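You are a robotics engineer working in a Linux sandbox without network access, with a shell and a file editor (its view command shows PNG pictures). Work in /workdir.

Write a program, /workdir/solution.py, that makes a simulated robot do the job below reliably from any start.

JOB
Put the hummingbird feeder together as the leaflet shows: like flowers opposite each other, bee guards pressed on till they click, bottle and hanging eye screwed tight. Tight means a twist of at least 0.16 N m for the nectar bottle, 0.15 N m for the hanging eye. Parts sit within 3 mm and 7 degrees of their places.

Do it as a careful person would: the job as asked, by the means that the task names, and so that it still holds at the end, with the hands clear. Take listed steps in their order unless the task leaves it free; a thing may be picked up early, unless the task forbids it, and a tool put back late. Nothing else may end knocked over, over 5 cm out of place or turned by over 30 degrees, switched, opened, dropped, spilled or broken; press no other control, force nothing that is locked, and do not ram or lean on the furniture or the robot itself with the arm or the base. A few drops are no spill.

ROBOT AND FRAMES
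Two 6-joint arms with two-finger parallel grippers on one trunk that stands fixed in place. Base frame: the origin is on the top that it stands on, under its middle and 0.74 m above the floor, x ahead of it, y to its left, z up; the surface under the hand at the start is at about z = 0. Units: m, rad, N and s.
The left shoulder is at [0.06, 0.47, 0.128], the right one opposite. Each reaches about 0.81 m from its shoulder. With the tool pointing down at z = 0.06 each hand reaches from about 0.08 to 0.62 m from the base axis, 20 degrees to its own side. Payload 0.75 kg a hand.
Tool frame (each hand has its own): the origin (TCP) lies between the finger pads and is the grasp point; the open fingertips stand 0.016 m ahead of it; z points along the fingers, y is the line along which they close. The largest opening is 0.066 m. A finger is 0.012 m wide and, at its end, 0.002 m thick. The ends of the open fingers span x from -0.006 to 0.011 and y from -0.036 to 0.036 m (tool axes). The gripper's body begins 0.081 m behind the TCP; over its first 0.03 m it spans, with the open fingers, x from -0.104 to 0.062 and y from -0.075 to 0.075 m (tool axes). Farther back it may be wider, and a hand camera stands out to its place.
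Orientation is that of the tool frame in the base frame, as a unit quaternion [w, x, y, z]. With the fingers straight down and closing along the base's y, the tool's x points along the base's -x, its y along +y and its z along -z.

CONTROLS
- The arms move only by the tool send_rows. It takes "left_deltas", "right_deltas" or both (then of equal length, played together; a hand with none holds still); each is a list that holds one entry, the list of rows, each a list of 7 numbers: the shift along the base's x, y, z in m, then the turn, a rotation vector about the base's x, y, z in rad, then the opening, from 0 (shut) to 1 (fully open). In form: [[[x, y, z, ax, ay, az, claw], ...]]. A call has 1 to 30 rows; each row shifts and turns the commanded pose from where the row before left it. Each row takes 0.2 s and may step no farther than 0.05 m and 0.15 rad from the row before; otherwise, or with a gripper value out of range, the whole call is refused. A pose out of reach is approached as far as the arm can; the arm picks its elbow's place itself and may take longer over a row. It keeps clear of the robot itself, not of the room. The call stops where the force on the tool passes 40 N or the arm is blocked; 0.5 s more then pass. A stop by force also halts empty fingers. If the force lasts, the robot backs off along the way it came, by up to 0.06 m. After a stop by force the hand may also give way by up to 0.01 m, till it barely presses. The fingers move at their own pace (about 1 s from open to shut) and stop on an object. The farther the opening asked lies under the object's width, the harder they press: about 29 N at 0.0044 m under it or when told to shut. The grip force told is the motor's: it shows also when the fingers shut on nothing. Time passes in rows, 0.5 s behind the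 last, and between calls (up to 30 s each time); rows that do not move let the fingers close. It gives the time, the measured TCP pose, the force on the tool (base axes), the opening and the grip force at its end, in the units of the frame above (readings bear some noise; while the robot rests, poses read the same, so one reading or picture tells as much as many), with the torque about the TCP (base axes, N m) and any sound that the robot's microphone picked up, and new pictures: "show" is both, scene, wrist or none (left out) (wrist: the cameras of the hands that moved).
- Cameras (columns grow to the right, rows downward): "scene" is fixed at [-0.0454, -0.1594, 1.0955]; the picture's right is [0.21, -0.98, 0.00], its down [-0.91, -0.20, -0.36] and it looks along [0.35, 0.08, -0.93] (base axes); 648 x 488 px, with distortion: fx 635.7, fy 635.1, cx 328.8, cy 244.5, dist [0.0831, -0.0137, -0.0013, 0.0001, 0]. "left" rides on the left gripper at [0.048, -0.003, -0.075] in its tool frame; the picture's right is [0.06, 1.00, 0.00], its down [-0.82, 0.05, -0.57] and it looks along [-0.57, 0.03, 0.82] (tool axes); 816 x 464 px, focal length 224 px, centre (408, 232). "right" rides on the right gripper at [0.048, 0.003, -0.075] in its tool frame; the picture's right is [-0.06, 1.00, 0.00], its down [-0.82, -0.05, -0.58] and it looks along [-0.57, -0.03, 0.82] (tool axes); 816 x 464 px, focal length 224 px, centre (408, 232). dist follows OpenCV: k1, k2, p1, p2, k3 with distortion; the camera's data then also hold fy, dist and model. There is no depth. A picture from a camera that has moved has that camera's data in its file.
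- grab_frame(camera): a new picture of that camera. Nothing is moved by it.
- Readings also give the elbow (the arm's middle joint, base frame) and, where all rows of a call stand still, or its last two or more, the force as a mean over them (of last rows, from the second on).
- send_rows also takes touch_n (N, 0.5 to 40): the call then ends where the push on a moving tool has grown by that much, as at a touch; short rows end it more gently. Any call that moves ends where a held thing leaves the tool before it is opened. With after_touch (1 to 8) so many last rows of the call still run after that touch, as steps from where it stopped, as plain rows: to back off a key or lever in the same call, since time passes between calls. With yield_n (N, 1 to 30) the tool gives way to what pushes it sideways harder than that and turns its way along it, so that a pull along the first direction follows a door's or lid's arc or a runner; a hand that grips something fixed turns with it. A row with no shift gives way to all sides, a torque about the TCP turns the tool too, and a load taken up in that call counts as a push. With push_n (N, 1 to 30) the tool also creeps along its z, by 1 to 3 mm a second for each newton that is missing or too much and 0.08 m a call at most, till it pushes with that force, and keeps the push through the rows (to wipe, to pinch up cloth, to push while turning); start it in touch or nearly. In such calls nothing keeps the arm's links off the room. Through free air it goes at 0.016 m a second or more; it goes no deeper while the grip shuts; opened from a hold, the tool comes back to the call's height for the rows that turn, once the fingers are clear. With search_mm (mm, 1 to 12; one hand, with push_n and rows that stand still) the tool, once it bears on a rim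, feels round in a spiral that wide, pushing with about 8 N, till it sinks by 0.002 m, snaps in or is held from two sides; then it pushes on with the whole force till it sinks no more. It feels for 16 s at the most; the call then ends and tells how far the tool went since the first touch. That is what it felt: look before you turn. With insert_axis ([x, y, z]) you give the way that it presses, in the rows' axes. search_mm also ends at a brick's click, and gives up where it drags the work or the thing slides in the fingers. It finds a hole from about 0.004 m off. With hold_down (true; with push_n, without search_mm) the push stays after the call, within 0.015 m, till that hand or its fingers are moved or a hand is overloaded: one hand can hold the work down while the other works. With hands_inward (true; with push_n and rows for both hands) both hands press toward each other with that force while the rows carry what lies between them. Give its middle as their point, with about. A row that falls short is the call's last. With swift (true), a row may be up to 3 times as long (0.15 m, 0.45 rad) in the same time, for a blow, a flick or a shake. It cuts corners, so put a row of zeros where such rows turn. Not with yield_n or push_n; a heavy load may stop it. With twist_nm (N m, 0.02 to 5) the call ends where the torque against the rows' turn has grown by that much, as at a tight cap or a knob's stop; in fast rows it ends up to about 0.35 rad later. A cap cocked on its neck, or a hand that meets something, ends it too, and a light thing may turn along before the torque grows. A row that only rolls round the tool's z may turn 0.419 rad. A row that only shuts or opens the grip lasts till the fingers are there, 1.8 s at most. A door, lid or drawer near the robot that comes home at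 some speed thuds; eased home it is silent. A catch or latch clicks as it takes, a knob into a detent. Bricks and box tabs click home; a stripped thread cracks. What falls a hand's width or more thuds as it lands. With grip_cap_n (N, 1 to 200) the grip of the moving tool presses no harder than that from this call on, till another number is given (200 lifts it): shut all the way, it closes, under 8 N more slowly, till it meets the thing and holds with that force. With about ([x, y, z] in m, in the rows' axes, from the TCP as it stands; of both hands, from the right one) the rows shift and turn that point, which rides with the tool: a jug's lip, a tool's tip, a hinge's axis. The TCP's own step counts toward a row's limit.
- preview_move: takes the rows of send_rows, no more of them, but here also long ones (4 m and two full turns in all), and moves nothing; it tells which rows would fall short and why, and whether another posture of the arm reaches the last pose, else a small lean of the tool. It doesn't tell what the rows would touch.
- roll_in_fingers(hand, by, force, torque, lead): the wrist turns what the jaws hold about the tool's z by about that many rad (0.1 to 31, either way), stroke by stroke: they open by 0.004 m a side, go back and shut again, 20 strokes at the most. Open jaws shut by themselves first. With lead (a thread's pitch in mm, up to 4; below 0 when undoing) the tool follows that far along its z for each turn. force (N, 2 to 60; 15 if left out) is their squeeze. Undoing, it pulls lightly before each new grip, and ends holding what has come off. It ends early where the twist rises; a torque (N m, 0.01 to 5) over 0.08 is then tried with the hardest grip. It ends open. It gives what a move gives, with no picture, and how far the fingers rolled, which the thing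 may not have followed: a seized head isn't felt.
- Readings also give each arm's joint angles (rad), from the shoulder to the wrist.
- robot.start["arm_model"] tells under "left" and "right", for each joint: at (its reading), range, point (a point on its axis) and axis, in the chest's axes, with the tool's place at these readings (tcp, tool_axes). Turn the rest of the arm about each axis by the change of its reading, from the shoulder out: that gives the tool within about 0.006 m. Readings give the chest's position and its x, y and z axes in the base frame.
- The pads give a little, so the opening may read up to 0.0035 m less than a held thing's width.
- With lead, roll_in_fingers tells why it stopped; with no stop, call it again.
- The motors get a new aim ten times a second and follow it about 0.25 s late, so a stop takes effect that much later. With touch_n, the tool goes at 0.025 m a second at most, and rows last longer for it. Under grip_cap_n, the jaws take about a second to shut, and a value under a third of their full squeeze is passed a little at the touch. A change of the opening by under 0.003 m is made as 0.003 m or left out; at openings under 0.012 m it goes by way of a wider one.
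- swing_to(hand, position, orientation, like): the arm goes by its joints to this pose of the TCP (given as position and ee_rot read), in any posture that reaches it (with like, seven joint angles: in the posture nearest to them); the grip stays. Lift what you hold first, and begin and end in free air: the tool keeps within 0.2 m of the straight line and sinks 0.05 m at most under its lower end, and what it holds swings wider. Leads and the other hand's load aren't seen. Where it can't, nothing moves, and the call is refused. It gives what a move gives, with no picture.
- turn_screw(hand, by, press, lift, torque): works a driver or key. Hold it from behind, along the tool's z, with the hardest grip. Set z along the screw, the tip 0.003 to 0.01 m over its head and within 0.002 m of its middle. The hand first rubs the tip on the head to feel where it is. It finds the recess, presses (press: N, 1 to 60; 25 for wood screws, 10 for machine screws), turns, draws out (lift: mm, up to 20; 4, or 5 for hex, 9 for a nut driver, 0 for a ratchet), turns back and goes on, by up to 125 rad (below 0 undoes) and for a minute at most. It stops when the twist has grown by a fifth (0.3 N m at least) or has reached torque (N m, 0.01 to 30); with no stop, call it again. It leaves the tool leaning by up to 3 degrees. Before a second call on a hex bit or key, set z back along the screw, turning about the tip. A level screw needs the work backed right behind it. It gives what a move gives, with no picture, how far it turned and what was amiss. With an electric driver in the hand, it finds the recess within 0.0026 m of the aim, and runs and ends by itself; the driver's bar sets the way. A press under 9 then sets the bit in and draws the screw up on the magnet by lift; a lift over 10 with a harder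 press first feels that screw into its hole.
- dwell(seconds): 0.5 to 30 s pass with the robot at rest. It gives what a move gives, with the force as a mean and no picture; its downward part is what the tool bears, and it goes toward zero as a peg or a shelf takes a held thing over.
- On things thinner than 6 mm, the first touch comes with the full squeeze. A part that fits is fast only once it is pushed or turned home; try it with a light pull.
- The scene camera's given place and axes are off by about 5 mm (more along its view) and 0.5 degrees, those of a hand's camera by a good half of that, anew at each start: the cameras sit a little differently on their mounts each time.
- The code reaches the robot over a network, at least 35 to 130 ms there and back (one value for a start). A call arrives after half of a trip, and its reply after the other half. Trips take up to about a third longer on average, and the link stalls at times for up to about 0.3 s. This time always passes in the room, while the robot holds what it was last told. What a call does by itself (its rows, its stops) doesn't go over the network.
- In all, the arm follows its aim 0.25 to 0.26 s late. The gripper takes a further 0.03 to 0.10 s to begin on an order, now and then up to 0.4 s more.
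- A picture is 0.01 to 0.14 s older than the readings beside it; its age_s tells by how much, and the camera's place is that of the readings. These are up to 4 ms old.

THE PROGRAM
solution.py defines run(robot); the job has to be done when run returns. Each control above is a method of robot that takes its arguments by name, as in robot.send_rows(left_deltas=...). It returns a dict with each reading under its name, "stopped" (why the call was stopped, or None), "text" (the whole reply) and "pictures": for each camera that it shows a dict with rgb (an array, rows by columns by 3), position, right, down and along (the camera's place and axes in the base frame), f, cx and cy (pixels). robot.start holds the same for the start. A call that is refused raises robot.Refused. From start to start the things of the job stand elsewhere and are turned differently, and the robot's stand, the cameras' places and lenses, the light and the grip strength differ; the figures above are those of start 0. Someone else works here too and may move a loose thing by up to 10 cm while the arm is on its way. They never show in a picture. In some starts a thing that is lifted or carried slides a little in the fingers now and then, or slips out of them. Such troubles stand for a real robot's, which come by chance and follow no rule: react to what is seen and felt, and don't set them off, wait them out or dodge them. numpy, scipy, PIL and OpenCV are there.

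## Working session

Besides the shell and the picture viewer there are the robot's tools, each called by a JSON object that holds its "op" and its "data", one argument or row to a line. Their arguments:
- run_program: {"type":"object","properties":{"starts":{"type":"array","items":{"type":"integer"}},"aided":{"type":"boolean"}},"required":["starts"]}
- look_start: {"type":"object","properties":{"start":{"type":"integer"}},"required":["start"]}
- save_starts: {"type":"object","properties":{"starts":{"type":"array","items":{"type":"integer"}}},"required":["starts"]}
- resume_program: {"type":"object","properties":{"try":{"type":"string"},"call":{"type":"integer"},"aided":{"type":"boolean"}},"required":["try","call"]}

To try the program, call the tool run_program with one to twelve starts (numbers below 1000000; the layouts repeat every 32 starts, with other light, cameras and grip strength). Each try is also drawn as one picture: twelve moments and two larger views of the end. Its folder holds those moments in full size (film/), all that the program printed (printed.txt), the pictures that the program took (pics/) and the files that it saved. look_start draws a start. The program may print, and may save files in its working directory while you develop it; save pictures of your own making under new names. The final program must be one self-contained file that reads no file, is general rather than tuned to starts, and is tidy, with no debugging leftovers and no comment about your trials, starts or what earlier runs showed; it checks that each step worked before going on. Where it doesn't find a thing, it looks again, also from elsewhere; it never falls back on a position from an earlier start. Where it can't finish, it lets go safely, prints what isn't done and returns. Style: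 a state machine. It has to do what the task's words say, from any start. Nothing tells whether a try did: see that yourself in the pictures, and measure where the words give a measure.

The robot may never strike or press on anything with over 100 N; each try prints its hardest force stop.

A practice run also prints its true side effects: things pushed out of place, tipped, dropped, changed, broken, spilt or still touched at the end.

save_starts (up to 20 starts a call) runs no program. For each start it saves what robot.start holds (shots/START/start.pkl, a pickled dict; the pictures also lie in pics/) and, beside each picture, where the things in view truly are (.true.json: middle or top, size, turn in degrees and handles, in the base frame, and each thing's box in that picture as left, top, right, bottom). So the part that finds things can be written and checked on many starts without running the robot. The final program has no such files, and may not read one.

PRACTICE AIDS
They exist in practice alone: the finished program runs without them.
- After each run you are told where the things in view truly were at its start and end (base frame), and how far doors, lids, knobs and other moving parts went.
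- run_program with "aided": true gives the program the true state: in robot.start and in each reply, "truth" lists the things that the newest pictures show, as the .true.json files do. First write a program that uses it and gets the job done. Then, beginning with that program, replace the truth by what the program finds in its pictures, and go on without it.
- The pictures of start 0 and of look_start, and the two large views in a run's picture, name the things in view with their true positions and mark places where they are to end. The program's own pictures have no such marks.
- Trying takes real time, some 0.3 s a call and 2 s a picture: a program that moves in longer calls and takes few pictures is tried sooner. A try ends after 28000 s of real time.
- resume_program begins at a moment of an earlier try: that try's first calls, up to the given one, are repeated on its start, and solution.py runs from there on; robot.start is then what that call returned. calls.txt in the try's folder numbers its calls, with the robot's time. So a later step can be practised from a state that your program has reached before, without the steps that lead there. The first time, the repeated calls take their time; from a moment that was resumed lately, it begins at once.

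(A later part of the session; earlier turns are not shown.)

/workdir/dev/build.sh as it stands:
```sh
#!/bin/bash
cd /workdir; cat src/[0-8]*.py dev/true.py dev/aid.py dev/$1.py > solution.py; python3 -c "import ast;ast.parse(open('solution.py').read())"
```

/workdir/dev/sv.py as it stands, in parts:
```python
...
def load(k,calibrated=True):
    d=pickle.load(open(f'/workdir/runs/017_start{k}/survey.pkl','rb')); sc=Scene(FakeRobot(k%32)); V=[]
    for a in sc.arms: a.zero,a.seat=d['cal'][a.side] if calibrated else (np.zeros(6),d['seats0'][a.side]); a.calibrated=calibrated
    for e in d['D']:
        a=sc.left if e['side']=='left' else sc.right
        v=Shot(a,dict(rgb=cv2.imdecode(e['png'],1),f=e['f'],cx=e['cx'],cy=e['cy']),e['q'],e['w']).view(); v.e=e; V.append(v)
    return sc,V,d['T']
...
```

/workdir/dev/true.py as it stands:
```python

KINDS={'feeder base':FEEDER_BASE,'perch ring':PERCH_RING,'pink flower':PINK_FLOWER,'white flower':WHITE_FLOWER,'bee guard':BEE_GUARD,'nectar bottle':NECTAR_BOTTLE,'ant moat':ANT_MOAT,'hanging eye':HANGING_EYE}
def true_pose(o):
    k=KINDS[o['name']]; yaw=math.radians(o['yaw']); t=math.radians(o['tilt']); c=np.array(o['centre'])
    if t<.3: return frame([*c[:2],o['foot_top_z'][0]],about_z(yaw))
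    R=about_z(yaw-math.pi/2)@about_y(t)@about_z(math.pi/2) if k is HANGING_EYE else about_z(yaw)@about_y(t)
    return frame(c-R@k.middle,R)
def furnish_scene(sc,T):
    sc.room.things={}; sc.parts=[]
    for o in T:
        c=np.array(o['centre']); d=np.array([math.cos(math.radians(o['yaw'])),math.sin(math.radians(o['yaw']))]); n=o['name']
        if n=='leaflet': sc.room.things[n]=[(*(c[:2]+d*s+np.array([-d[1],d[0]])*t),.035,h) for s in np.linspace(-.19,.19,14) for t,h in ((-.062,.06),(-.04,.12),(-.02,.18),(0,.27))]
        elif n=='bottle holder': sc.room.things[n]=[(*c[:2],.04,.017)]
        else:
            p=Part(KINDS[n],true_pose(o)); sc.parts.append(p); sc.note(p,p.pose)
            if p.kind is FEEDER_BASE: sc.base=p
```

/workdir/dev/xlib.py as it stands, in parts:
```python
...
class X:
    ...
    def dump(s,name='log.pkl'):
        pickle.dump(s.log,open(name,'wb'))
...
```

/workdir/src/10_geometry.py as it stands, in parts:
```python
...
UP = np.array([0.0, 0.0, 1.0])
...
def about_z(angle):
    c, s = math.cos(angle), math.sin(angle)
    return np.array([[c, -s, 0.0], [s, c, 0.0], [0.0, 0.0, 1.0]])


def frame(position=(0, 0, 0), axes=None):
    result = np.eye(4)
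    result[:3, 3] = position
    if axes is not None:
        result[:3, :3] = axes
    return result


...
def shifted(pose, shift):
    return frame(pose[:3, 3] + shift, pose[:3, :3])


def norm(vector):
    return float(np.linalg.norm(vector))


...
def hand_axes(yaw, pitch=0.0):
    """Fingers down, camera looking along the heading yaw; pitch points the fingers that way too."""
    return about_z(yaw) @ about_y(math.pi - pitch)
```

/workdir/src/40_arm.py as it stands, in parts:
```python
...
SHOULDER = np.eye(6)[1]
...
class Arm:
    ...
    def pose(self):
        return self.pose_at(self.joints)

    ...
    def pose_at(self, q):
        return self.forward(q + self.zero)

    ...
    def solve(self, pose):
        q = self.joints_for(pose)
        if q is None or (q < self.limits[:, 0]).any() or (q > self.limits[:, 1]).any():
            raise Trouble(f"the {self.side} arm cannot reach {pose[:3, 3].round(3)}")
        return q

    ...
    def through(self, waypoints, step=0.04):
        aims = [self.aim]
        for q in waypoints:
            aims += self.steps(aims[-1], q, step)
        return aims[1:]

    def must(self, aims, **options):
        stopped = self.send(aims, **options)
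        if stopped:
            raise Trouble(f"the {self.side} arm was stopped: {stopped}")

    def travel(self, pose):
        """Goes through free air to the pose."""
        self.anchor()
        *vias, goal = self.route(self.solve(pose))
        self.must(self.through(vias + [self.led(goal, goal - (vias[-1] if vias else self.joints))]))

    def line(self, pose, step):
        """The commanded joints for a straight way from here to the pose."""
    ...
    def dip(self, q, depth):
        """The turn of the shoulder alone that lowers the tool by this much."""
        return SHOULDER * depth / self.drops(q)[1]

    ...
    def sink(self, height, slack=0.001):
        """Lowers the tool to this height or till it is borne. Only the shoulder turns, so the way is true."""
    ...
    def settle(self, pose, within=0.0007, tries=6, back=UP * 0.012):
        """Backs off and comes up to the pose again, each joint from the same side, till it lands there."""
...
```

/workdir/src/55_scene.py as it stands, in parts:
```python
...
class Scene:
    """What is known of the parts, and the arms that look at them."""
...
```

{"op": "run_program", "data": {
  "starts": [3,7,13,28,0,22],
  "aided": true
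}}

```text
start 3: the program ran to its end; ended at 985 s after 606 calls; force stops 0; side effects: none; picture: runs/020_start3/film.png
truly, at the start (base frame, m): feeder base middle [0.262, -0.038, 0.028], turned 84.0 degrees; perch ring middle [0.123, 0.201, 0.006], turned -166.0 degrees; white flower middle [0.159, -0.228, 0.006], turned -76.0 degrees; pink flower middle [0.344, -0.382, 0.006], turned -97.0 degrees; white flower middle [0.246, -0.253, 0.006], turned 80.0 degrees; pink flower middle [0.251, -0.425, 0.006], turned -172.0 degrees; ant moat middle [0.423, -0.421, 0.009], turned -88.0 degrees; bee guard middle [0.008, -0.261, 0.007], turned -98.0 degrees; bee guard middle [-0.004, -0.211, 0.007], turned -33.0 degrees; bee guard middle [0.245, -0.482, 0.007], turned 123.0 degrees; bee guard middle [0.374, -0.138, 0.007], turned 55.0 degrees; nectar bottle middle [0.368, -0.287, 0.076], turned -78.0 degrees; hanging eye middle [0.34, 0.158, 0.008], turned 52.0 degrees; bottle holder middle [0.368, -0.287, 0.009], turned -78.0 degrees
truly, at the end (base frame, m): feeder base middle [0.24, -0.076, 0.028], turned 85.0 degrees; perch ring middle [0.239, -0.075, 0.018], turned 85.0 degrees; white flower middle [0.281, -0.043, 0.04], turned -95.0 degrees; pink flower middle [0.274, -0.116, 0.04], turned 75.0 degrees; white flower middle [0.199, -0.11, 0.04], turned -174.0 degrees; pink flower middle [0.206, -0.037, 0.04], turned -71.0 degrees; ant moat middle [0.423, -0.421, 0.009], turned -88.0 degrees; bee guard middle [0.274, -0.117, 0.054], turned 110.0 degrees; bee guard middle [0.28, -0.042, 0.054], turned -110.0 degrees; bee guard middle [0.206, -0.036, 0.054], turned -110.0 degrees; bee guard middle [0.199, -0.11, 0.054], turned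 -100.0 degrees; nectar bottle middle [0.437, -0.107, 0.029], turned -175.0 degrees; hanging eye middle [0.34, 0.158, 0.008], turned 52.0 degrees; bottle holder middle [0.368, -0.286, 0.009], turned -78.0 degrees
GUARDS: a bee guard has not clicked
BOTTLE: the right arm was stopped: out of reach
BOTTLE: neither hand can take the bottle
BOTTLE: neither hand can take the bottle
BOTTLE: neither hand can take the bottle
BOTTLE: neither hand can take the bottle
BOTTLE: neither hand can take the bottle
BOTTLE: neither hand can take the bottle
Not done: bottle, ant moat, hanging eye.

start 7: the program ran to its end; ended at 898 s after 579 calls; force stops 0; side effects: none; picture: runs/020_start7/film.png
truly, at the start (base frame, m): feeder base middle [0.187, -0.019, 0.028], turned 73.0 degrees; perch ring middle [0.194, 0.284, 0.006], turned 74.0 degrees; white flower middle [0.283, -0.158, 0.006], turned -127.0 degrees; pink flower middle [0.269, -0.241, 0.006], turned -83.0 degrees; white flower middle [0.394, -0.029, 0.006], turned -22.0 degrees; pink flower middle [0.431, -0.317, 0.006], turned 166.0 degrees; ant moat middle [0.42, -0.46, 0.009], turned 129.0 degrees; bee guard middle [0.303, -0.498, 0.007], turned -87.0 degrees; bee guard middle [0.212, -0.352, 0.007], turned -72.0 degrees; bee guard middle [0.267, -0.359, 0.007], turned -130.0 degrees; nectar bottle middle [0.039, -0.219, 0.029], turned -170.0 degrees; hanging eye middle [0.409, 0.095, 0.008], turned 9.0 degrees; bottle holder middle [0.385, -0.24, 0.009], turned -90.0 degrees
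truly, at the end (base frame, m): feeder base middle [0.166, -0.069, 0.028], turned 48.0 degrees; perch ring middle [0.165, -0.069, 0.018], turned -131.0 degrees; white flower middle [0.162, -0.017, 0.04], turned -142.0 degrees; pink flower middle [0.113, -0.073, 0.04], turned -55.0 degrees; white flower middle [0.17, -0.122, 0.04], turned -25.0 degrees; pink flower middle [0.219, -0.065, 0.04], turned 57.0 degrees; ant moat middle [0.165, -0.07, 0.165], turned -38.0 degrees; bee guard middle [0.219, -0.067, 0.054], turned -65.0 degrees; bee guard middle [0.113, -0.072, 0.054], turned 80.0 degrees; bee guard middle [0.169, -0.122, 0.054], turned 119.0 degrees; bee guard middle [0.163, -0.016, 0.054], turned -91.0 degrees; nectar bottle middle [0.166, -0.069, 0.105], turned 1.0 degrees; hanging eye middle [0.166, -0.069, 0.19], turned 9.0 degrees; bottle holder middle [0.385, -0.24, 0.009], turned -90.0 degrees
The feeder is put together.

start 13: the program ran to its end; ended at 710 s after 300 calls; force stops 0; side effects: none; picture: runs/020_start13/film.png
truly, at the start (base frame, m): feeder base middle [0.26, -0.034, 0.028], turned 87.0 degrees; perch ring middle [0.272, 0.291, 0.006], turned 58.0 degrees; white flower middle [0.246, -0.31, 0.006], turned 156.0 degrees; pink flower middle [0.241, -0.377, 0.006], turned -158.0 degrees; white flower middle [0.126, 0.023, 0.006], turned 158.0 degrees; pink flower middle [0.059, -0.271, 0.006], turned -79.0 degrees; ant moat middle [0.412, -0.055, 0.009], turned -73.0 degrees; bee guard middle [0.088, -0.133, 0.007], turned 150.0 degrees; bee guard middle [0.37, -0.262, 0.007], turned -133.0 degrees; bee guard middle [0.34, -0.355, 0.007], turned 111.0 degrees; bee guard middle [0.087, -0.2, 0.007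], turned 61.0 degrees; nectar bottle middle [0.438, -0.387, 0.029], turned 128.0 degrees; hanging eye middle [0.404, 0.101, 0.008], turned -172.0 degrees; bottle holder middle [0.385, -0.19, 0.009], turned -90.0 degrees; leaflet middle [0.575, -0.011, 0.133], turned -90.0 degrees
truly, at the end (base frame, m): feeder base middle [0.259, -0.04, 0.028], turned 81.0 degrees; perch ring middle [0.259, -0.041, 0.018], turned -99.0 degrees; white flower middle [0.246, -0.31, 0.006], turned 156.0 degrees; pink flower middle [0.241, -0.377, 0.006], turned -158.0 degrees; white flower middle [0.126, 0.023, 0.006], turned 158.0 degrees; pink flower middle [0.059, -0.271, 0.006], turned -79.0 degrees; ant moat middle [0.412, -0.055, 0.009], turned -73.0 degrees; bee guard middle [0.088, -0.133, 0.007], turned 150.0 degrees; bee guard middle [0.37, -0.262, 0.007], turned -133.0 degrees; bee guard middle [0.34, -0.355, 0.007], turned 111.0 degrees; bee guard middle [0.087, -0.2, 0.007], turned 61.0 degrees; nectar bottle middle [0.438, -0.387, 0.029], turned 128.0 degrees; hanging eye middle [0.404, 0.101, 0.008], turned -172.0 degrees; bottle holder middle [0.385, -0.19, 0.009], turned -90.0 degrees
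RING: the perch ring does not sit on its place
RING: no loose perch ring is to be seen
RING: no loose perch ring is to be seen
RING: no loose perch ring is to be seen
RING: no loose perch ring is to be seen
RING: no loose perch ring is to be seen
RING: no loose perch ring is to be seen
Not done: perch ring, bottle, ant moat, pink flower, white flower, bee guard, hanging eye.

start 28: the program ran to its end; ended at 869 s after 577 calls; force stops 5, the hardest at 40 N; side effects: none; picture: runs/020_start28/film.png
truly, at the start (base frame, m): feeder base middle [0.285, -0.036, 0.028], turned -75.0 degrees; perch ring middle [0.287, 0.302, 0.006], turned -119.0 degrees; white flower middle [0.279, -0.171, 0.006], turned 62.0 degrees; pink flower middle [0.094, -0.238, 0.006], turned 85.0 degrees; white flower middle [0.172, -0.27, 0.006], turned -61.0 degrees; pink flower middle [0.117, -0.024, 0.006], turned -135.0 degrees; ant moat middle [0.35, -0.448, 0.009], turned 28.0 degrees; bee guard middle [0.285, -0.246, 0.007], turned 133.0 degrees; bee guard middle [0.205, -0.216, 0.007], turned 154.0 degrees; bee guard middle [0.026, -0.244, 0.007], turned 122.0 degrees; bee guard middle [0.413, -0.352, 0.007], turned -2.0 degrees; nectar bottle middle [0.513, -0.407, 0.029], turned -137.0 degrees; hanging eye middle [0.427, 0.028, 0.008], turned -33.0 degrees; bottle holder middle [0.385, -0.24, 0.009], turned -90.0 degrees
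truly, at the end (base frame, m): feeder base middle [0.272, -0.089, 0.028], turned -72.0 degrees; perch ring middle [0.271, -0.089, 0.018], turned 18.0 degrees; white flower middle [0.307, -0.103, 0.048], turned -100.0 degrees; pink flower middle [0.295, -0.041, 0.04], turned 75.0 degrees; white flower middle [0.225, -0.065, 0.04], turned 21.0 degrees; pink flower middle [0.248, -0.138, 0.04], turned -67.0 degrees; ant moat middle [0.35, -0.448, 0.009], turned 28.0 degrees; bee guard middle [0.295, -0.042, 0.054], turned -167.0 degrees; bee guard middle [0.376, 0.343, 0.008], turned 32.0 degrees; bee guard middle [0.224, -0.065, 0.054], turned -176.0 degrees; bee guard middle [0.32, -0.116, 0.058], turned -46.0 degrees; nectar bottle middle [0.513, -0.407, 0.029], turned -137.0 degrees; hanging eye middle [0.427, 0.028, 0.008], turned -33.0 degrees; bottle holder middle [0.385, -0.24, 0.009], turned -90.0 degrees
GUARDS: the bee guard does not sit on its place
GUARDS: a bee guard has not clicked
GUARDS: a bee guard has not clicked
GUARDS: a bee guard has not clicked
GUARDS: a bee guard has not clicked
GUARDS: a bee guard has not clicked
GUARDS: a bee guard has not clicked
Not done: bottle, ant moat, bee guard, hanging eye.

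start 0: the program ran to its end; ended at 908 s after 446 calls; force stops 0; side effects: none; picture: runs/020_start0/film.png
truly, at the start (base frame, m): feeder base middle [0.303, -0.023, 0.028], turned 95.0 degrees; perch ring middle [0.296, 0.344, 0.006], turned -104.0 degrees; white flower middle [0.1, -0.079, 0.006], turned -7.0 degrees; pink flower middle [0.45, 0.114, 0.006], turned -123.0 degrees; white flower middle [0.344, -0.413, 0.006], turned 137.0 degrees; pink flower middle [0.477, -0.026, 0.006], turned 4.0 degrees; ant moat middle [0.531, -0.397, 0.009], turned -66.0 degrees; bee guard middle [0.414, -0.079, 0.007], turned 69.0 degrees; bee guard middle [0.495, -0.284, 0.007], turned 37.0 degrees; bee guard middle [0.334, -0.278, 0.007], turned 136.0 degrees; bee guard middle [0.338, -0.324, 0.007], turned -41.0 degrees; nectar bottle middle [0.192, -0.298, 0.029], turned 150.0 degrees; hanging eye middle [0.362, 0.102, 0.008], turned -105.0 degrees; bottle holder middle [0.435, -0.19, 0.009], turned -90.0 degrees; leaflet middle [0.629, 0.007, 0.133], turned -89.0 degrees
truly, at the end (base frame, m): feeder base middle [0.276, -0.106, 0.028], turned 96.0 degrees; perch ring middle [0.276, -0.105, 0.018], turned -40.0 degrees; white flower middle [0.317, -0.139, 0.054], turned 132.0 degrees; pink flower middle [0.243, -0.148, 0.04], turned -79.0 degrees; white flower middle [0.306, -0.122, 0.049], turned 70.0 degrees; pink flower middle [0.31, -0.065, 0.04], turned -21.0 degrees; ant moat middle [0.531, -0.397, 0.009], turned -66.0 degrees; bee guard middle [0.414, -0.079, 0.007], turned 69.0 degrees; bee guard middle [0.495, -0.284, 0.007], turned 37.0 degrees; bee guard middle [0.334, -0.278, 0.007], turned 136.0 degrees; bee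 guard middle [0.338, -0.324, 0.007], turned -41.0 degrees; nectar bottle middle [0.192, -0.298, 0.029], turned 150.0 degrees; hanging eye middle [0.362, 0.102, 0.008], turned -105.0 degrees; bottle holder middle [0.435, -0.19, 0.009], turned -90.0 degrees
FLOWERS: the white flower does not sit on its place
FLOWERS: the pink flower is not where it was
FLOWERS: no loose pink flower or white flower is to be seen
FLOWERS: no loose pink flower or white flower is to be seen
FLOWERS: no loose pink flower or white flower is to be seen
FLOWERS: no loose pink flower or white flower is to be seen
FLOWERS: no loose pink flower or white flower is to be seen
Not done: bottle, ant moat, white flower, bee guard, hanging eye.

start 22: the program ran to its end; ended at 1217 s after 793 calls; force stops 0; side effects: none; picture: runs/020_start22/film.png
truly, at the start (base frame, m): feeder base middle [0.315, 0.017, 0.028], turned -89.0 degrees; perch ring middle [0.285, 0.28, 0.006], turned 141.0 degrees; white flower middle [0.449, -0.316, 0.006], turned 173.0 degrees; pink flower middle [0.455, 0.001, 0.006], turned 162.0 degrees; white flower middle [0.269, -0.324, 0.006], turned -121.0 degrees; pink flower middle [0.176, -0.202, 0.006], turned 161.0 degrees; ant moat middle [0.407, -0.452, 0.009], turned -117.0 degrees; bee guard middle [0.139, -0.1, 0.007], turned 51.0 degrees; bee guard middle [0.477, -0.075, 0.007], turned -146.0 degrees; bee guard middle [0.374, -0.37, 0.007], turned 28.0 degrees; bee guard middle [0.188, -0.305, 0.007], turned 161.0 degrees; nectar bottle middle [0.349, -0.189, 0.029], turned 112.0 degrees; hanging eye middle [0.192, 0.1, 0.008], turned -86.0 degrees; leaflet middle [0.625, 0.031, 0.133], turned -88.0 degrees; bottle holder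 middle [0.435, -0.19, 0.009], turned -90.0 degrees
truly, at the end (base frame, m): feeder base middle [0.165, -0.066, 0.028], turned -124.0 degrees; perch ring middle [0.164, -0.067, 0.018], turned -32.0 degrees; white flower middle [0.113, -0.077, 0.04], turned -131.0 degrees; pink flower middle [0.174, -0.118, 0.04], turned -172.0 degrees; white flower middle [0.216, -0.056, 0.04], turned -147.0 degrees; pink flower middle [0.154, -0.014, 0.04], turned 154.0 degrees; ant moat middle [0.166, -0.066, 0.165], turned 67.0 degrees; bee guard middle [0.155, -0.014, 0.054], turned 145.0 degrees; bee guard middle [0.113, -0.076, 0.054], turned -158.0 degrees; bee guard middle [0.175, -0.118, 0.054], turned -53.0 degrees; bee guard middle [0.217, -0.056, 0.054], turned 126.0 degrees; nectar bottle middle [0.165, -0.066, 0.105], turned 1.0 degrees; hanging eye middle [0.165, -0.066, 0.19], turned 173.0 degrees; bottle holder middle [0.435, -0.19, 0.009], turned -90.0 degrees
GUARDS: the bee guard does not go in
MOAT: the fingers do not hold the ant moat rightly
The feeder is put together.
```

```bash
cd /workdir; echo == 13; sed -n '/TAKE perch/,/TROUBLE/p' runs/020_start13/log.txt | cut -c1-170; echo == 0; grep -B22 -m1 'does not sit' runs/020_start0/log.txt | cut -c1-170; echo == 28; grep -E 'TAKE (white|pink)|sunk|  in |let go|ON|TROUBLE' runs/020_start28/log.txt | head -50| cut -c1-170
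```

```text
== 13
#65 TAKE perch ring left score 4.0 [274.7 292.9] -> [260.3 -31.6  29.5] tilts 0 0
#67      fit green 0.82/971 [ 0.9 -0.1  1.3] [ 0.1  0.4 -0.1]
#67      fit green 0.83/970 [ 0. -0. -0.] [0.  0.1 0. ]
#67   seen [275.6 292.7] T(272 291 z0 yaw58 tilt0)
#69      fit green 0.67/923 [ 0.6 -0.3  1.2] [ 0.3  0.7 -0.2]
#69      fit green 0.67/933 [ 0.  -0.1 -0.1] [ 0.   0.2 -0. ]
#69   seen [276.2 292.3] T(272 291 z0 yaw58 tilt0)
#73      fit green 0.64/561 [ 0.8 -0.7  1.1] [ 0.1  1.  -1.1]
#73   held [ 0.1 -0.6 -2.4] w 0.0034 30.6 T(273 289 z24 yaw57 tilt0)
#75      fit green 0.59/547 [0.1 0.  0.4] [ 0.5 -0.5  0.1]
#75      fit base 0.82/210 [ 1.9 -2.3 -0. ] [-0.3 -0.2 -0.6]
#77     settled 2 [ 0.1 -0.7 -0.3]
#78      fit green 0.60/548 [ 0. -0. -0.] [-0.   0.1 -0. ]
#78      fit base 0.73/202 [ 0.  -0.7 -1. ] [-0.5 -0.3  0. ]
#79     settled 1 [ 0.1 -0.1 -0.2]
#80   let go [259.9 -35.2  27.2] [ 1.  -1.3  5. ]
#83      fit green 0.33/760 [-1.8 -0.5  5.3] [13.5 -5.4 -1.6]
#85      fit green 0.26/763 [-2.2  2.   5.8] [16.  -8.7 -1.7]
#85 TROUBLE the perch ring does not sit on its place
== 0
#101   let go [ 274.9 -104.5    1. ] [-3.2 -5.3  3.1]
#104      fit base 0.94/270 [-1.1 -3.3  0.8] [ 0.   0.2 -0.4]
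#104   seen [ 273.8 -107.9] T(275 -107 z0 yaw94 tilt0)
#104 TAKE white flower right score 4.8 [ 339.9 -416. ] -> [ 312.6 -142.6   55. ] tilts 0 0
#106      fit white 0.95/95 [-0.5  0.8  0.7] [0. 0. 1.]
#106   seen [ 339.4 -415.2] T(344 -413 z0 yaw137 tilt0)
#108      fit white 0.87/123 [-0.3 -0.7  1.7] [ 0.   0.  -0.3]
#108   seen [ 339.1 -415.8] T(344 -413 z0 yaw137 tilt0)
#112      fit white 0.67/110 [0.  0.7 0.5] [-0.1  0.   1. ]
#112   held [-1.3  0.1 -0.8] w 0.0346 12.6 T(345 -413 z25 yaw137 tilt0)
#114      fit white 0.75/106 [ 1.5 -0.6 -1.8] [ 0.7  0.8 -0.1]
#114      fit base 0.91/198 [ 0.2 -0.9  2. ] [ 0.1 -0.1  0.3]
#116     settled 2 [0.  0.  0.6]
#117      fit white 0.72/106 [ 0.1 -0.1 -0.2] [0.2 0.1 0. ]
#117      fit base 0.97/201 [-0.6  0.3  1.9] [ 0.2 -0.1 -0.1]
#118     settled 1 [-0.1 -0.2  0.3]
#124     sunk 6 [ -2.9   0.5 -12.7] dq [  4.4  26.3   6.9   4.3 -11.2  -1.4] short -0.5  10.8
#124   in [-3.   0.5 -8.5] [-2.  -0.6 10.8]
#127     sunk 2 [ 0.4 -0.4 -4.4] dq [-0.9  8.6  3.2 -1.3 -8.  -4.4] short -0.0  12.1
#127   let go [ 313.  -142.6   36.8] [-1.8 -1.9 12.1]
#130      fit white 0.03/126 [-0.2 -0.2 -0.4] [ 0.1 -0.2  1.3]
#132      fit white 0.06/114 [-0.4 -0.2 -0.9] [ 0.2 -0.6  1.9]
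#132 TROUBLE the white flower does not sit on its place
== 28
#81   let go [292.1 -37.1  28.7] [ 2.  -3.   4.7]
#84   ON perch ring T(285 -40 z12 yaw16 tilt0) T(286 -40 z0 yaw-74 tilt0)
#84 TAKE white flower right score 4.6 [ 283.5 -173.4] -> [  95. -120.   -0.] tilts 0 0
#97   let go [  95.  -120.3   -0.4] [1.2 3.2 6.9]
#116     sunk 5 [-0.1  0.1 -0.3] dq [ 0.3  0.6  0.1  0.  -0.7  4.6] short 1.2 borne 10.4
#116   let go [275.2 -90.7   1.2] [-3.6 -6.7 10.4]
#119 TAKE white flower right score 4.5 [ 175.6 -268.3] -> [231.3 -67.2  55. ] tilts 0 0
#136     sunk 4 [ -1.5  -1.2 -11.8] dq [ 1.1 23.6  5.4  2.3 -6.7  2.8] short -0.5  4.6
#136   in [-1.3 -0.5 -8.6] [0.9 0.1 4.6]
#137   let go [230.2 -67.7  36.2] [0.8 3.2 6.1]
#140   ON white flower T(226 -68 z34 yaw18 tilt0) T(271 -95 z0 yaw-75 tilt0)
#140 TAKE pink flower right score 4.5 [  97.9 -237.7] -> [302.  -49.7  55. ] tilts 0 0
#160     sunk 6 [ -2.   -2.7 -18.7] dq [-1.6 31.9 11.   6.1 -8.5  2.2] short -6.7  1.9
#160   in [ -2.6  -2.5 -14.7] [-0.3 -3.3  1.9]
#161   let go [300.6 -49.9  33.3] [ 8.4 15.4  2.5]
#164   ON pink flower T(296 -50 z34 yaw71 tilt0) T(269 -97 z0 yaw-75 tilt0)
#164 TAKE white flower right score 4.8 [  93.4 -119.2] -> [ 320.7 -121.2   55. ] tilts 0 0
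#183     sunk 5 [ -3.4   0.5 -10.7] dq [ 4.1 22.3  3.7  6.7 -4.   4.4] short -0.0  6.1
#183   in [-3.4  0.6 -8. ] [-4.2 -5.8  6.1]
#185     sunk 1 [ 0.5 -0.1 -2.5] dq [-2.3  3.6  3.5  2.8 -8.3 -5.2] short 1.4  7.5
#185   let go [ 319.  -121.9   38.1] [-3.4 -1.8  7.5]
#188   ON white flower T(309 -117 z28 yaw-105 tilt90) T(271 -98 z0 yaw-74 tilt0)
#188 TAKE pink flower right score 4.6 [123.3 -22.9] -> [ 248.1 -141.6   55. ] tilts 0 0
#205     sunk 4 [ -2.2  -1.8 -14. ] dq [ 2.1 34.9  3.6  1.3 -3.   4.2] short -1.8  1.6
#205   in [-2.2 -1.7 -9.8] [-2.9 -4.1  1.6]
#206   let go [ 250.9 -143.8   36.8] [0.6 2.7 5.5]
#209   ON pink flower T(247 -145 z34 yaw-69 tilt0) T(272 -98 z0 yaw-74 tilt0)
#223     sunk 3 [-1.6 -0.8 -9.5] dq [  2.8  17.1   7.6  -0.3 -10.4   3.7] short -1.5  4.3
#223   in [-1.4 -0.4 -7.5] [1.1 2.1 4.3]
#223   let go [228.8 -72.1  48.3] [1.1 2.1 4.3]
#226   ON bee guard T(225 -73 z48 yaw-178 tilt0) T(272 -98 z0 yaw-74 tilt0)
#255     sunk 5 [-1.7 -0.3 -9.3] dq [ 0.5 18.   2.   5.6 -2.3  3.7] short 0.6  10.4
#255   in [-2.  -0.4 -5.4] [-0.9  0.  10.4]
#255   let go [299.6 -52.3  50.6] [-0.9  0.  10.4]
#260 TROUBLE the bee guard does not sit on its place
#308     sunk 6 [-1.2 -0.3 -8.3] dq [-1.  14.1  5.3  7.1 -7.3 -1.5] short 0.6  11.0
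#308   in [-1.3 -0.2 -5.4] [-1.1 -2.5 11. ]
#308   let go [300.4 -52.1  50.9] [-1.1 -2.5 11. ]
#311   ON bee guard T(297 -52 z48 yaw-168 tilt0) T(271 -98 z0 yaw-73 tilt0)
#338     sunk 6 [-0.7 -0.7 -9.5] dq [  0.   17.6   6.7   0.5 -10.9   2.5] short 0.7  11.4
#338   in [-0.2 -0.3 -5.3] [-0.7 -3.3 11.4]
#338   let go [ 322.  -124.1   50.8] [-0.7 -3.3 11.4]
#341   ON bee guard T(317 -124 z48 yaw-44 tilt24) T(269 -97 z0 yaw-74 tilt0)
#353 TROUBLE a bee guard has not clicked
#394 TROUBLE a bee guard has not clicked
#438 TROUBLE a bee guard has not clicked
#481 TROUBLE a bee guard has not clicked
#526 TROUBLE a bee guard has not clicked
#572 TROUBLE a bee guard has not clicked
```

```bash
cd /workdir; cat > dev/e13.py <<'EOF'
def EXPERIMENT(robot):
    sc=Scene(robot); a=sc.right; rng=np.random.default_rng(1); OUT=[]
    sc.left.travel(sc.left.home)
    def mark(tag,P): OUT.append((tag,(a.pose-P)[:3,3],a.joints,a.aim.copy(),a.lead.copy(),P))
    for rep in range(9):
        az=rng.uniform(.9,1.3); r=rng.uniform(.36,.49)
        P=frame([*(a.shoulder[:2]+r*about_z(az)[:2,0]),.175],hand_axes(az+rng.uniform(-2.2,2.2)))
        for S in rng.permutation(['l2','l1','l4','relax','shake','relaxline']):
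            a.travel(shifted(P,UP*.02+[*rng.normal(0,.005,2),0])); n=NCALL[0]
            q=a.solve(P)
            if S=='shake':
                aim=q+a.lead.mean(axis=0)
                for k in range(5):
                    a.must(a.through([aim-SHOULDER*.06,aim-SHOULDER*.06]+[aim+SHOULDER*(.02-.006*i) for i in range(6,-1,-1)]),free=False)
                    mark((S,'try',k),P); e=q-a.joints; aim=aim+e*[1,.7,1,1,1,1]
                    if k and norm((a.pose-P)[:2,3])<.0005: break
            else: a.settle(P)
            mark((S,'settled',NCALL[0]-n),P); P0=a.pose
            if S.startswith('relax'):
                a.must([np.where(SHOULDER>0,a.aim,a.joints+a.lead.mean(axis=0))],free=False); mark((S,'relaxed',0),P)
            for k in (1,2):
                G=shifted(P0,-UP*.004*k)
                if S[0]=='l' or S=='relaxline': a.must(a.line(G,.002 if S=='relaxline' else int(S[1])*.001),free=False)
                else: a.sink(G[2,3]); G=a.pose_at(a.solve(P0)+a.dip(q,P0[2,3]-a.pose[2,3]))
                mark((S,'down',k),G)
    pickle.dump(OUT,open('out.pkl','wb'))
EOF
bash dev/build.sh e13
```

```text
(no output)
```

{"op": "run_program", "data": {
  "starts": [0,28,7]
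}}

```text
start 0: the program ran to its end; ended at 533 s after 338 calls; force stops 0; side effects: none; picture: runs/021_start0/film.png
truly, at the start (base frame, m): feeder base middle [0.303, -0.023, 0.028], turned 95.0 degrees; perch ring middle [0.296, 0.344, 0.006], turned -104.0 degrees; white flower middle [0.1, -0.079, 0.006], turned -7.0 degrees; pink flower middle [0.45, 0.114, 0.006], turned -123.0 degrees; white flower middle [0.344, -0.413, 0.006], turned 137.0 degrees; pink flower middle [0.477, -0.026, 0.006], turned 4.0 degrees; ant moat middle [0.531, -0.397, 0.009], turned -66.0 degrees; bee guard middle [0.414, -0.079, 0.007], turned 69.0 degrees; bee guard middle [0.495, -0.284, 0.007], turned 37.0 degrees; bee guard middle [0.334, -0.278, 0.007], turned 136.0 degrees; bee guard middle [0.338, -0.324, 0.007], turned -41.0 degrees; nectar bottle middle [0.192, -0.298, 0.029], turned 150.0 degrees; hanging eye middle [0.362, 0.102, 0.008], turned -105.0 degrees; bottle holder middle [0.435, -0.19, 0.009], turned -90.0 degrees; leaflet middle [0.629, 0.007, 0.133], turned -89.0 degrees
truly, at the end (base frame, m): feeder base middle [0.303, -0.023, 0.028], turned 95.0 degrees; perch ring middle [0.296, 0.344, 0.006], turned -104.0 degrees; white flower middle [0.1, -0.079, 0.006], turned -7.0 degrees; pink flower middle [0.45, 0.114, 0.006], turned -123.0 degrees; white flower middle [0.344, -0.413, 0.006], turned 137.0 degrees; pink flower middle [0.477, -0.026, 0.006], turned 4.0 degrees; ant moat middle [0.531, -0.397, 0.009], turned -66.0 degrees; bee guard middle [0.414, -0.079, 0.007], turned 69.0 degrees; bee guard middle [0.495, -0.284, 0.007], turned 37.0 degrees; bee guard middle [0.334, -0.278, 0.007], turned 136.0 degrees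; bee guard middle [0.338, -0.324, 0.007], turned -41.0 degrees; nectar bottle middle [0.192, -0.298, 0.029], turned 150.0 degrees; hanging eye middle [0.362, 0.102, 0.008], turned -105.0 degrees; bottle holder middle [0.435, -0.19, 0.009], turned -90.0 degrees; leaflet middle [0.629, 0.007, 0.133], turned -89.0 degrees

start 28: the program ran to its end; ended at 481 s after 324 calls; force stops 0; side effects: none; picture: runs/021_start28/film.png
truly, at the start (base frame, m): feeder base middle [0.285, -0.036, 0.028], turned -75.0 degrees; perch ring middle [0.287, 0.302, 0.006], turned -119.0 degrees; white flower middle [0.279, -0.171, 0.006], turned 62.0 degrees; pink flower middle [0.094, -0.238, 0.006], turned 85.0 degrees; white flower middle [0.172, -0.27, 0.006], turned -61.0 degrees; pink flower middle [0.117, -0.024, 0.006], turned -135.0 degrees; ant moat middle [0.35, -0.448, 0.009], turned 28.0 degrees; bee guard middle [0.285, -0.246, 0.007], turned 133.0 degrees; bee guard middle [0.205, -0.216, 0.007], turned 154.0 degrees; bee guard middle [0.026, -0.244, 0.007], turned 122.0 degrees; bee guard middle [0.413, -0.352, 0.007], turned -2.0 degrees; nectar bottle middle [0.513, -0.407, 0.029], turned -137.0 degrees; hanging eye middle [0.427, 0.028, 0.008], turned -33.0 degrees; bottle holder middle [0.385, -0.24, 0.009], turned -90.0 degrees
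truly, at the end (base frame, m): feeder base middle [0.285, -0.036, 0.028], turned -75.0 degrees; perch ring middle [0.287, 0.302, 0.006], turned -119.0 degrees; white flower middle [0.279, -0.171, 0.006], turned 62.0 degrees; pink flower middle [0.094, -0.238, 0.006], turned 85.0 degrees; white flower middle [0.172, -0.27, 0.006], turned -61.0 degrees; pink flower middle [0.117, -0.024, 0.006], turned -135.0 degrees; ant moat middle [0.35, -0.448, 0.009], turned 28.0 degrees; bee guard middle [0.285, -0.246, 0.007], turned 133.0 degrees; bee guard middle [0.205, -0.216, 0.007], turned 154.0 degrees; bee guard middle [0.026, -0.244, 0.007], turned 122.0 degrees; bee guard middle [0.413, -0.352, 0.007], turned -2.0 degrees; nectar bottle middle [0.513, -0.407, 0.029], turned -137.0 degrees; hanging eye middle [0.427, 0.028, 0.008], turned -33.0 degrees; bottle holder middle [0.385, -0.24, 0.009], turned -90.0 degrees; leaflet middle [0.575, -0.042, 0.133], turned -89.0 degrees

start 7: the program ran to its end; ended at 562 s after 360 calls; force stops 0; side effects: none; picture: runs/021_start7/film.png
truly, at the start (base frame, m): feeder base middle [0.187, -0.019, 0.028], turned 73.0 degrees; perch ring middle [0.194, 0.284, 0.006], turned 74.0 degrees; white flower middle [0.283, -0.158, 0.006], turned -127.0 degrees; pink flower middle [0.269, -0.241, 0.006], turned -83.0 degrees; white flower middle [0.394, -0.029, 0.006], turned -22.0 degrees; pink flower middle [0.431, -0.317, 0.006], turned 166.0 degrees; ant moat middle [0.42, -0.46, 0.009], turned 129.0 degrees; bee guard middle [0.303, -0.498, 0.007], turned -87.0 degrees; bee guard middle [0.212, -0.352, 0.007], turned -72.0 degrees; bee guard middle [0.267, -0.359, 0.007], turned -130.0 degrees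; nectar bottle middle [0.039, -0.219, 0.029], turned -170.0 degrees; hanging eye middle [0.409, 0.095, 0.008], turned 9.0 degrees; bottle holder middle [0.385, -0.24, 0.009], turned -90.0 degrees
truly, at the end (base frame, m): feeder base middle [0.187, -0.019, 0.028], turned 73.0 degrees; perch ring middle [0.194, 0.284, 0.006], turned 74.0 degrees; white flower middle [0.283, -0.158, 0.006], turned -127.0 degrees; pink flower middle [0.269, -0.241, 0.006], turned -83.0 degrees; white flower middle [0.394, -0.029, 0.006], turned -22.0 degrees; pink flower middle [0.431, -0.317, 0.006], turned 166.0 degrees; ant moat middle [0.42, -0.46, 0.009], turned 129.0 degrees; bee guard middle [0.303, -0.498, 0.007], turned -87.0 degrees; bee guard middle [0.212, -0.352, 0.007], turned -72.0 degrees; bee guard middle [0.267, -0.359, 0.007], turned -130.0 degrees; bee guard middle [0.044, -0.129, 0.007], turned -106.0 degrees; nectar bottle middle [0.039, -0.219, 0.029], turned -170.0 degrees; hanging eye middle [0.409, 0.095, 0.008], turned 9.0 degrees; bottle holder middle [0.385, -0.24, 0.009], turned -90.0 degrees; leaflet middle [0.575, -0.051, 0.133], turned -88.0 degrees
```

```bash
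cd /workdir; python3 - <<'EOF'
import pickle,numpy as np,glob,collections
np.set_printoptions(precision=1,suppress=True,linewidth=200)
for d in sorted(glob.glob('runs/021_*')):
    O=pickle.load(open(d+'/out.pkl','rb')); G=collections.defaultdict(list); T=collections.defaultdict(list); prev=None
    for tag,e,q,aim,lead,P in O:
        key=(str(tag[0]),tag[1],tag[2] if tag[1] in('down','try') else 0); G[key].append((np.r_[e,q-prev if prev is not None else 0*q,aim-q]*1000)); prev=q
        if tag[1]=='settled': T[key].append(tag[2])
    print(d)
    for k in sorted(G):
        E=np.array(G[k]); l=np.hypot(E[:,0],E[:,1])
        if k[1]!='settled' or k[0] in('l2','shake'): print('  %-26s n%d lat rms %.2f max %.2f z %.1f+-%.1f'%(k,len(E),np.sqrt((l**2).mean()),l.max(),E[:,2].mean(),E[:,2].std()),'lag',E[:,9:].mean(0),E[:,9:].std(0),np.mean(T[k]).round(1) if T[k] else '')
EOF
```

```text
runs/021_start0
  ('l1', 'down', 1)          n9 lat rms 0.70 max 0.95 z -0.3+-0.6 lag [  1.4 -10.7 -20.9  -0.8  13.5   3. ] [ 2.7 19.2 14.5  5.9 12.   2.9] 
  ('l1', 'down', 2)          n9 lat rms 0.99 max 1.73 z -0.1+-1.0 lag [  0.5 -13.2 -21.7  -1.   15.4   1.9] [ 2.7 20.  14.5  5.6 11.8  2.7] 
  ('l2', 'down', 1)          n9 lat rms 0.53 max 0.78 z 0.8+-0.8 lag [  0.4 -10.7 -20.1   1.9  14.8   2.3] [ 2.2 18.4 14.4  5.  10.4  1.4] 
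  ('l2', 'down', 2)          n9 lat rms 0.53 max 0.92 z 0.6+-1.2 lag [ -0.  -10.2 -21.    0.9  15.8   1.6] [ 2.4 18.3 13.5  5.1  9.8  1.9] 
  ('l2', 'settled', 0)       n9 lat rms 0.49 max 0.67 z 0.3+-0.6 lag [  0.5 -10.7 -20.5   3.1  15.    1.9] [ 2.8 19.9 13.8  6.  10.6  1.8] 2.1
  ('l4', 'down', 1)          n9 lat rms 0.49 max 0.82 z 0.4+-0.5 lag [  1.6 -10.6 -20.4   1.1  14.3   2.8] [ 3.3 18.6 13.2  7.  10.3  4.4] 
  ('l4', 'down', 2)          n9 lat rms 0.79 max 1.35 z 0.4+-1.2 lag [  1.2  -6.2 -19.7  -0.4  13.7   2.3] [ 3.  17.5 13.8  8.1 11.   3.5] 
  ('relax', 'down', 1)       n9 lat rms 0.66 max 1.07 z 0.0+-0.0 lag [ -0.8   2.2 -30.7  -1.1  18.3  -0.3] [ 2.7  5.4 13.1  6.6  9.3  2.8] 
  ('relax', 'down', 2)       n9 lat rms 0.76 max 1.17 z 0.0+-0.0 lag [ -0.4   2.7 -30.1  -1.8  19.    0.4] [ 2.9  6.7 13.6  6.6  9.9  2.9] 
  ('relax', 'relaxed', 0)    n9 lat rms 0.73 max 0.97 z -0.9+-1.2 lag [ -1.  -11.2 -31.5  -1.1  17.9  -0.6] [ 2.6 18.4 15.   6.1 10.8  2.2] 
  ('relaxline', 'down', 1)   n9 lat rms 0.34 max 0.54 z -0.2+-1.7 lag [ -0.3 -10.9 -20.9  -2.4  15.6   0. ] [ 2.6 19.2 15.   6.  11.6  2.3] 
  ('relaxline', 'down', 2)   n9 lat rms 0.54 max 0.90 z -0.4+-1.2 lag [ -0.2  -2.9 -21.3  -1.9  14.9  -0.9] [ 2.6 13.3 15.1  7.2 12.1  2.4] 
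  ('relaxline', 'relaxed', 0) n9 lat rms 0.53 max 1.02 z -0.5+-1.2 lag [ -0.8 -11.1 -31.2  -1.6  19.4  -0.5] [ 2.1 17.4 13.3  4.8 10.2  1.6] 
  ('shake', 'down', 1)       n9 lat rms 0.41 max 0.73 z 0.0+-0.0 lag [ -0.3   3.7 -30.4  -1.6  18.8   1.5] [ 3.   5.7 13.   6.   9.2  2.6] 
  ('shake', 'down', 2)       n9 lat rms 0.42 max 0.79 z 0.0+-0.0 lag [ -0.1   3.4 -29.7  -1.7  19.2   1.7] [ 2.9  5.5 12.5  5.7  7.8  2.4] 
  ('shake', 'settled', 0)    n9 lat rms 0.72 max 1.34 z -0.5+-1.5 lag [ -0.1   4.6 -30.6  -1.5  20.1   1.7] [ 3.1  7.  12.3  6.4  8.7  2.7] 3.9
  ('shake', 'try', 0)        n9 lat rms 1.17 max 1.93 z 1.2+-1.0 lag [ -0.7   6.6 -29.5  -1.6  21.3   0.4] [ 2.8  6.2 14.2  6.1 10.6  3.6] 
  ('shake', 'try', 1)        n9 lat rms 0.81 max 1.19 z -0.4+-1.3 lag [ -0.5   4.7 -29.1  -0.6  20.3   1.1] [ 2.7  5.9 14.8  5.5  9.9  2.7] 
  ('shake', 'try', 2)        n7 lat rms 0.94 max 1.42 z 0.2+-0.6 lag [  0.1   6.6 -30.2  -1.7  21.1   1.8] [ 3.   6.5 15.8  4.4 11.4  2.9] 
  ('shake', 'try', 3)        n6 lat rms 0.72 max 1.02 z -1.5+-1.7 lag [ -0.2   2.9 -28.5  -2.2  18.2   1. ] [ 3.1  8.1 14.4  4.3  9.9  2.6] 
  ('shake', 'try', 4)        n4 lat rms 0.96 max 1.34 z 0.4+-0.6 lag [ -1.1   7.8 -34.3   1.   21.9   0.7] [ 3.7  6.9 13.4  6.3 11.4  3.1] 
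runs/021_start28
  ('l1', 'down', 1)          n9 lat rms 0.76 max 1.21 z 0.6+-0.9 lag [  2.7 -17.   -5.4   1.8   4.1   4.4] [ 1.7 17.2  6.8  3.2  7.7  2.5] 
  ('l1', 'down', 2)          n9 lat rms 1.03 max 1.57 z 0.7+-1.7 lag [ 2.2 -9.2 -6.   0.2  4.6  3.4] [ 1.8 10.8  8.5  3.9  9.2  2.9] 
  ('l2', 'down', 1)          n9 lat rms 0.71 max 1.52 z 0.9+-0.8 lag [  3.1 -17.3  -3.9   1.3   3.2   4.1] [ 2.7 18.1  5.8  4.8  6.6  3.6] 
  ('l2', 'down', 2)          n9 lat rms 1.02 max 1.56 z 0.8+-0.9 lag [  2.3 -17.   -5.1   0.2   4.1   3. ] [ 3.3 16.8  7.5  6.1  7.7  4.1] 
  ('l2', 'settled', 0)       n9 lat rms 0.48 max 0.63 z 0.2+-0.6 lag [  3.5 -16.8  -6.    1.9   4.5   4.5] [ 2.5 19.3  6.7  4.2  6.1  3.5] 1.6
  ('l4', 'down', 1)          n9 lat rms 0.53 max 0.76 z 0.1+-0.6 lag [  3.3 -17.5  -5.6   1.9   4.1   4.4] [ 3.  19.6  7.8  4.7  8.9  4.8] 
  ('l4', 'down', 2)          n9 lat rms 0.79 max 1.39 z 0.5+-1.1 lag [  2.7 -13.   -5.6   1.5   5.5   3.5] [ 2.5 17.4  8.7  4.9  9.9  3.8] 
  ('relax', 'down', 1)       n9 lat rms 0.41 max 0.73 z 0.0+-0.0 lag [  0.6  -4.7 -15.6  -1.9   8.8   1.4] [2.  4.6 6.3 3.2 7.5 2.1] 
  ('relax', 'down', 2)       n9 lat rms 0.56 max 0.78 z 0.0+-0.0 lag [  0.9  -5.3 -15.   -2.3   9.3   2. ] [1.8 5.1 6.4 2.9 7.3 2.2] 
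  ('relax', 'relaxed', 0)    n9 lat rms 0.73 max 1.14 z -0.7+-1.2 lag [  0.1 -19.3 -15.9  -1.6   7.6   1.1] [ 2.  18.1  6.5  3.   8.   2.5] 
  ('relaxline', 'down', 1)   n9 lat rms 0.51 max 0.63 z -0.0+-1.5 lag [  1.1 -20.2  -6.5  -3.    5.    4.3] [ 2.2 19.   8.8  4.3  9.2  2.8] 
  ('relaxline', 'down', 2)   n9 lat rms 0.64 max 0.91 z 0.3+-1.4 lag [  1.4 -21.   -5.3  -2.8   4.7   4.7] [ 2.3 18.5  7.9  3.8  9.5  2.9] 
  ('relaxline', 'relaxed', 0) n9 lat rms 0.83 max 1.26 z -1.1+-0.8 lag [  0.3 -18.  -17.8  -1.7   9.5   3.1] [ 1.6 17.5  7.9  2.9  7.9  2.2] 
  ('shake', 'down', 1)       n9 lat rms 0.55 max 1.00 z 0.0+-0.0 lag [  2.   -4.9 -13.5  -2.3   9.5   4.1] [2.3 3.7 6.5 4.  7.1 3.5] 
  ('shake', 'down', 2)       n9 lat rms 0.49 max 0.85 z 0.0+-0.0 lag [  1.7  -3.7 -14.2  -2.4  11.    3.6] [2.5 3.7 6.2 4.5 6.5 3.5] 
  ('shake', 'settled', 0)    n9 lat rms 0.44 max 0.81 z -0.2+-1.0 lag [  2.1  -3.  -13.1  -2.9  10.5   3.3] [2.8 3.2 6.  4.3 6.8 3. ] 2.6
  ('shake', 'try', 0)        n9 lat rms 1.72 max 2.38 z 0.6+-1.3 lag [  1.3  -2.7 -12.1  -2.   10.9   1.8] [3.2 3.7 6.3 4.6 6.4 3. ] 
  ('shake', 'try', 1)        n9 lat rms 0.48 max 0.83 z -0.4+-1.0 lag [  2.   -3.4 -11.6  -3.1  10.1   4.1] [2.8 3.5 6.7 4.5 7.  3.4] 
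  ('shake', 'try', 2)        n2 lat rms 1.12 max 1.45 z -0.3+-0.3 lag [ 4.3 -5.8 -6.9 -5.3  4.2  5.8] [0.1 2.  1.7 1.7 2.8 0.8] 
  ('shake', 'try', 3)        n2 lat rms 0.58 max 0.68 z -1.5+-0.6 lag [  3.7  -6.6 -10.8  -4.3   5.8   3.6] [0.4 0.6 0.  0.7 0.4 1.8] 
  ('shake', 'try', 4)        n1 lat rms 0.81 max 0.81 z 0.3+-0.0 lag [  3.8  -3.4 -14.   -3.6   6.5   6.7] [0. 0. 0. 0. 0. 0.] 
runs/021_start7
  ('l1', 'down', 1)          n9 lat rms 0.71 max 1.14 z 0.4+-0.8 lag [ -1.7 -16.8 -16.3   4.2  17.3   1.3] [ 3.7 17.5 13.9  5.2 13.2  5.6] 
  ('l1', 'down', 2)          n9 lat rms 0.78 max 1.46 z 0.1+-1.4 lag [ -2.6  -9.  -16.4   3.   17.4  -1.3] [ 3.9 11.  16.6  5.3 15.6  5.6] 
  ('l2', 'down', 1)          n9 lat rms 0.76 max 1.49 z 0.3+-0.8 lag [ -1.1 -16.8 -18.1   3.6  19.1   2.6] [ 5.6 16.9 14.   7.5 12.7  4.4] 
  ('l2', 'down', 2)          n9 lat rms 1.02 max 1.73 z 0.2+-1.2 lag [ -1.6 -11.6 -18.6   1.8  20.2   1.2] [ 5.5 16.2 15.8  7.  14.6  5.4] 
  ('l2', 'settled', 0)       n9 lat rms 0.40 max 0.67 z -0.3+-0.8 lag [ -0.7 -16.5 -18.7   5.1  20.    3.2] [ 6.1 18.9 14.7  8.5 13.4  4.5] 1.9
  ('l4', 'down', 1)          n9 lat rms 0.83 max 1.80 z 0.0+-1.0 lag [ -1.  -16.3 -19.4   3.   20.6   2.7] [ 4.3 17.9 14.3  6.3 12.8  5.7] 
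  ('l4', 'down', 2)          n9 lat rms 0.73 max 1.43 z -0.5+-1.3 lag [ -0.9 -12.9 -18.6   2.2  20.8   2.3] [ 4.8 15.7 11.9  6.5 11.5  6.2] 
  ('relax', 'down', 1)       n9 lat rms 0.59 max 1.41 z -0.0+-0.0 lag [ -2.1  -2.7 -27.5   0.2  23.8  -0.4] [ 4.3  3.  13.2  6.1 11.9  4.3] 
  ('relax', 'down', 2)       n9 lat rms 0.76 max 1.34 z 0.0+-0.0 lag [ -2.4  -3.8 -26.6   0.1  23.5  -1.1] [ 4.3  5.2 13.4  5.8 12.8  4.3] 
  ('relax', 'relaxed', 0)    n9 lat rms 0.73 max 1.20 z -1.2+-1.4 lag [ -1.8 -18.5 -27.8   0.1  20.8  -0.2] [ 4.2 17.  13.3  5.4 11.4  4.1] 
  ('relaxline', 'down', 1)   n9 lat rms 0.76 max 1.20 z -0.7+-1.6 lag [ -1.9 -12.6 -17.4  -0.5  19.    0.3] [ 4.2 17.2 11.9  5.3 11.3  4.6] 
  ('relaxline', 'down', 2)   n9 lat rms 0.75 max 1.06 z -0.0+-1.0 lag [ -1.8 -25.8 -18.   -0.8  19.7  -0. ] [ 4.2 19.  12.7  4.9 12.   4.3] 
  ('relaxline', 'relaxed', 0) n9 lat rms 0.54 max 0.80 z -0.9+-1.3 lag [ -1.5 -17.5 -29.3  -0.8  22.8   0.5] [ 4.2 17.  13.4  4.8 12.2  4.7] 
  ('shake', 'down', 1)       n9 lat rms 0.47 max 0.84 z 0.0+-0.0 lag [ -2.3  -3.3 -26.9   0.3  21.9  -0.3] [ 4.4  3.4 13.5  7.1 10.8  5.8] 
  ('shake', 'down', 2)       n9 lat rms 0.57 max 0.87 z 0.0+-0.0 lag [ -2.3  -2.4 -26.9   0.2  22.8  -0.5] [ 4.4  5.4 14.1  6.9 12.6  5.8] 
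  ('shake', 'settled', 0)    n9 lat rms 0.59 max 1.30 z -0.8+-1.4 lag [ -2.5  -1.9 -27.7   0.3  23.5  -0.3] [ 4.7  4.8 13.9  7.  11.2  5.7] 4.1
  ('shake', 'try', 0)        n9 lat rms 1.85 max 2.54 z 0.8+-1.2 lag [ -2.8  -0.8 -25.   -0.2  24.8  -2.1] [ 5.   4.9 13.6  8.  11.   6.1] 
  ('shake', 'try', 1)        n9 lat rms 1.05 max 1.80 z -1.2+-1.4 lag [ -3.3  -2.3 -27.   -0.1  23.   -1.7] [ 4.9  3.8 12.1  7.8 10.3  5.1] 
  ('shake', 'try', 2)        n7 lat rms 1.44 max 1.90 z 0.5+-1.1 lag [ -4.3  -0.3 -28.7   2.6  25.2  -2.7] [ 4.1  4.2 14.   5.1 13.6  5.9] 
  ('shake', 'try', 3)        n7 lat rms 0.98 max 1.71 z -0.3+-0.9 lag [ -4.   -1.8 -28.2   3.1  23.5  -1.6] [ 3.8  4.9 16.2  5.7 13.6  5.1] 
  ('shake', 'try', 4)        n5 lat rms 0.75 max 1.30 z -0.3+-0.7 lag [ -1.5  -0.3 -28.9   0.7  24.3   0.5] [ 4.3  3.4 16.9  6.3 14.   6.5] 
```

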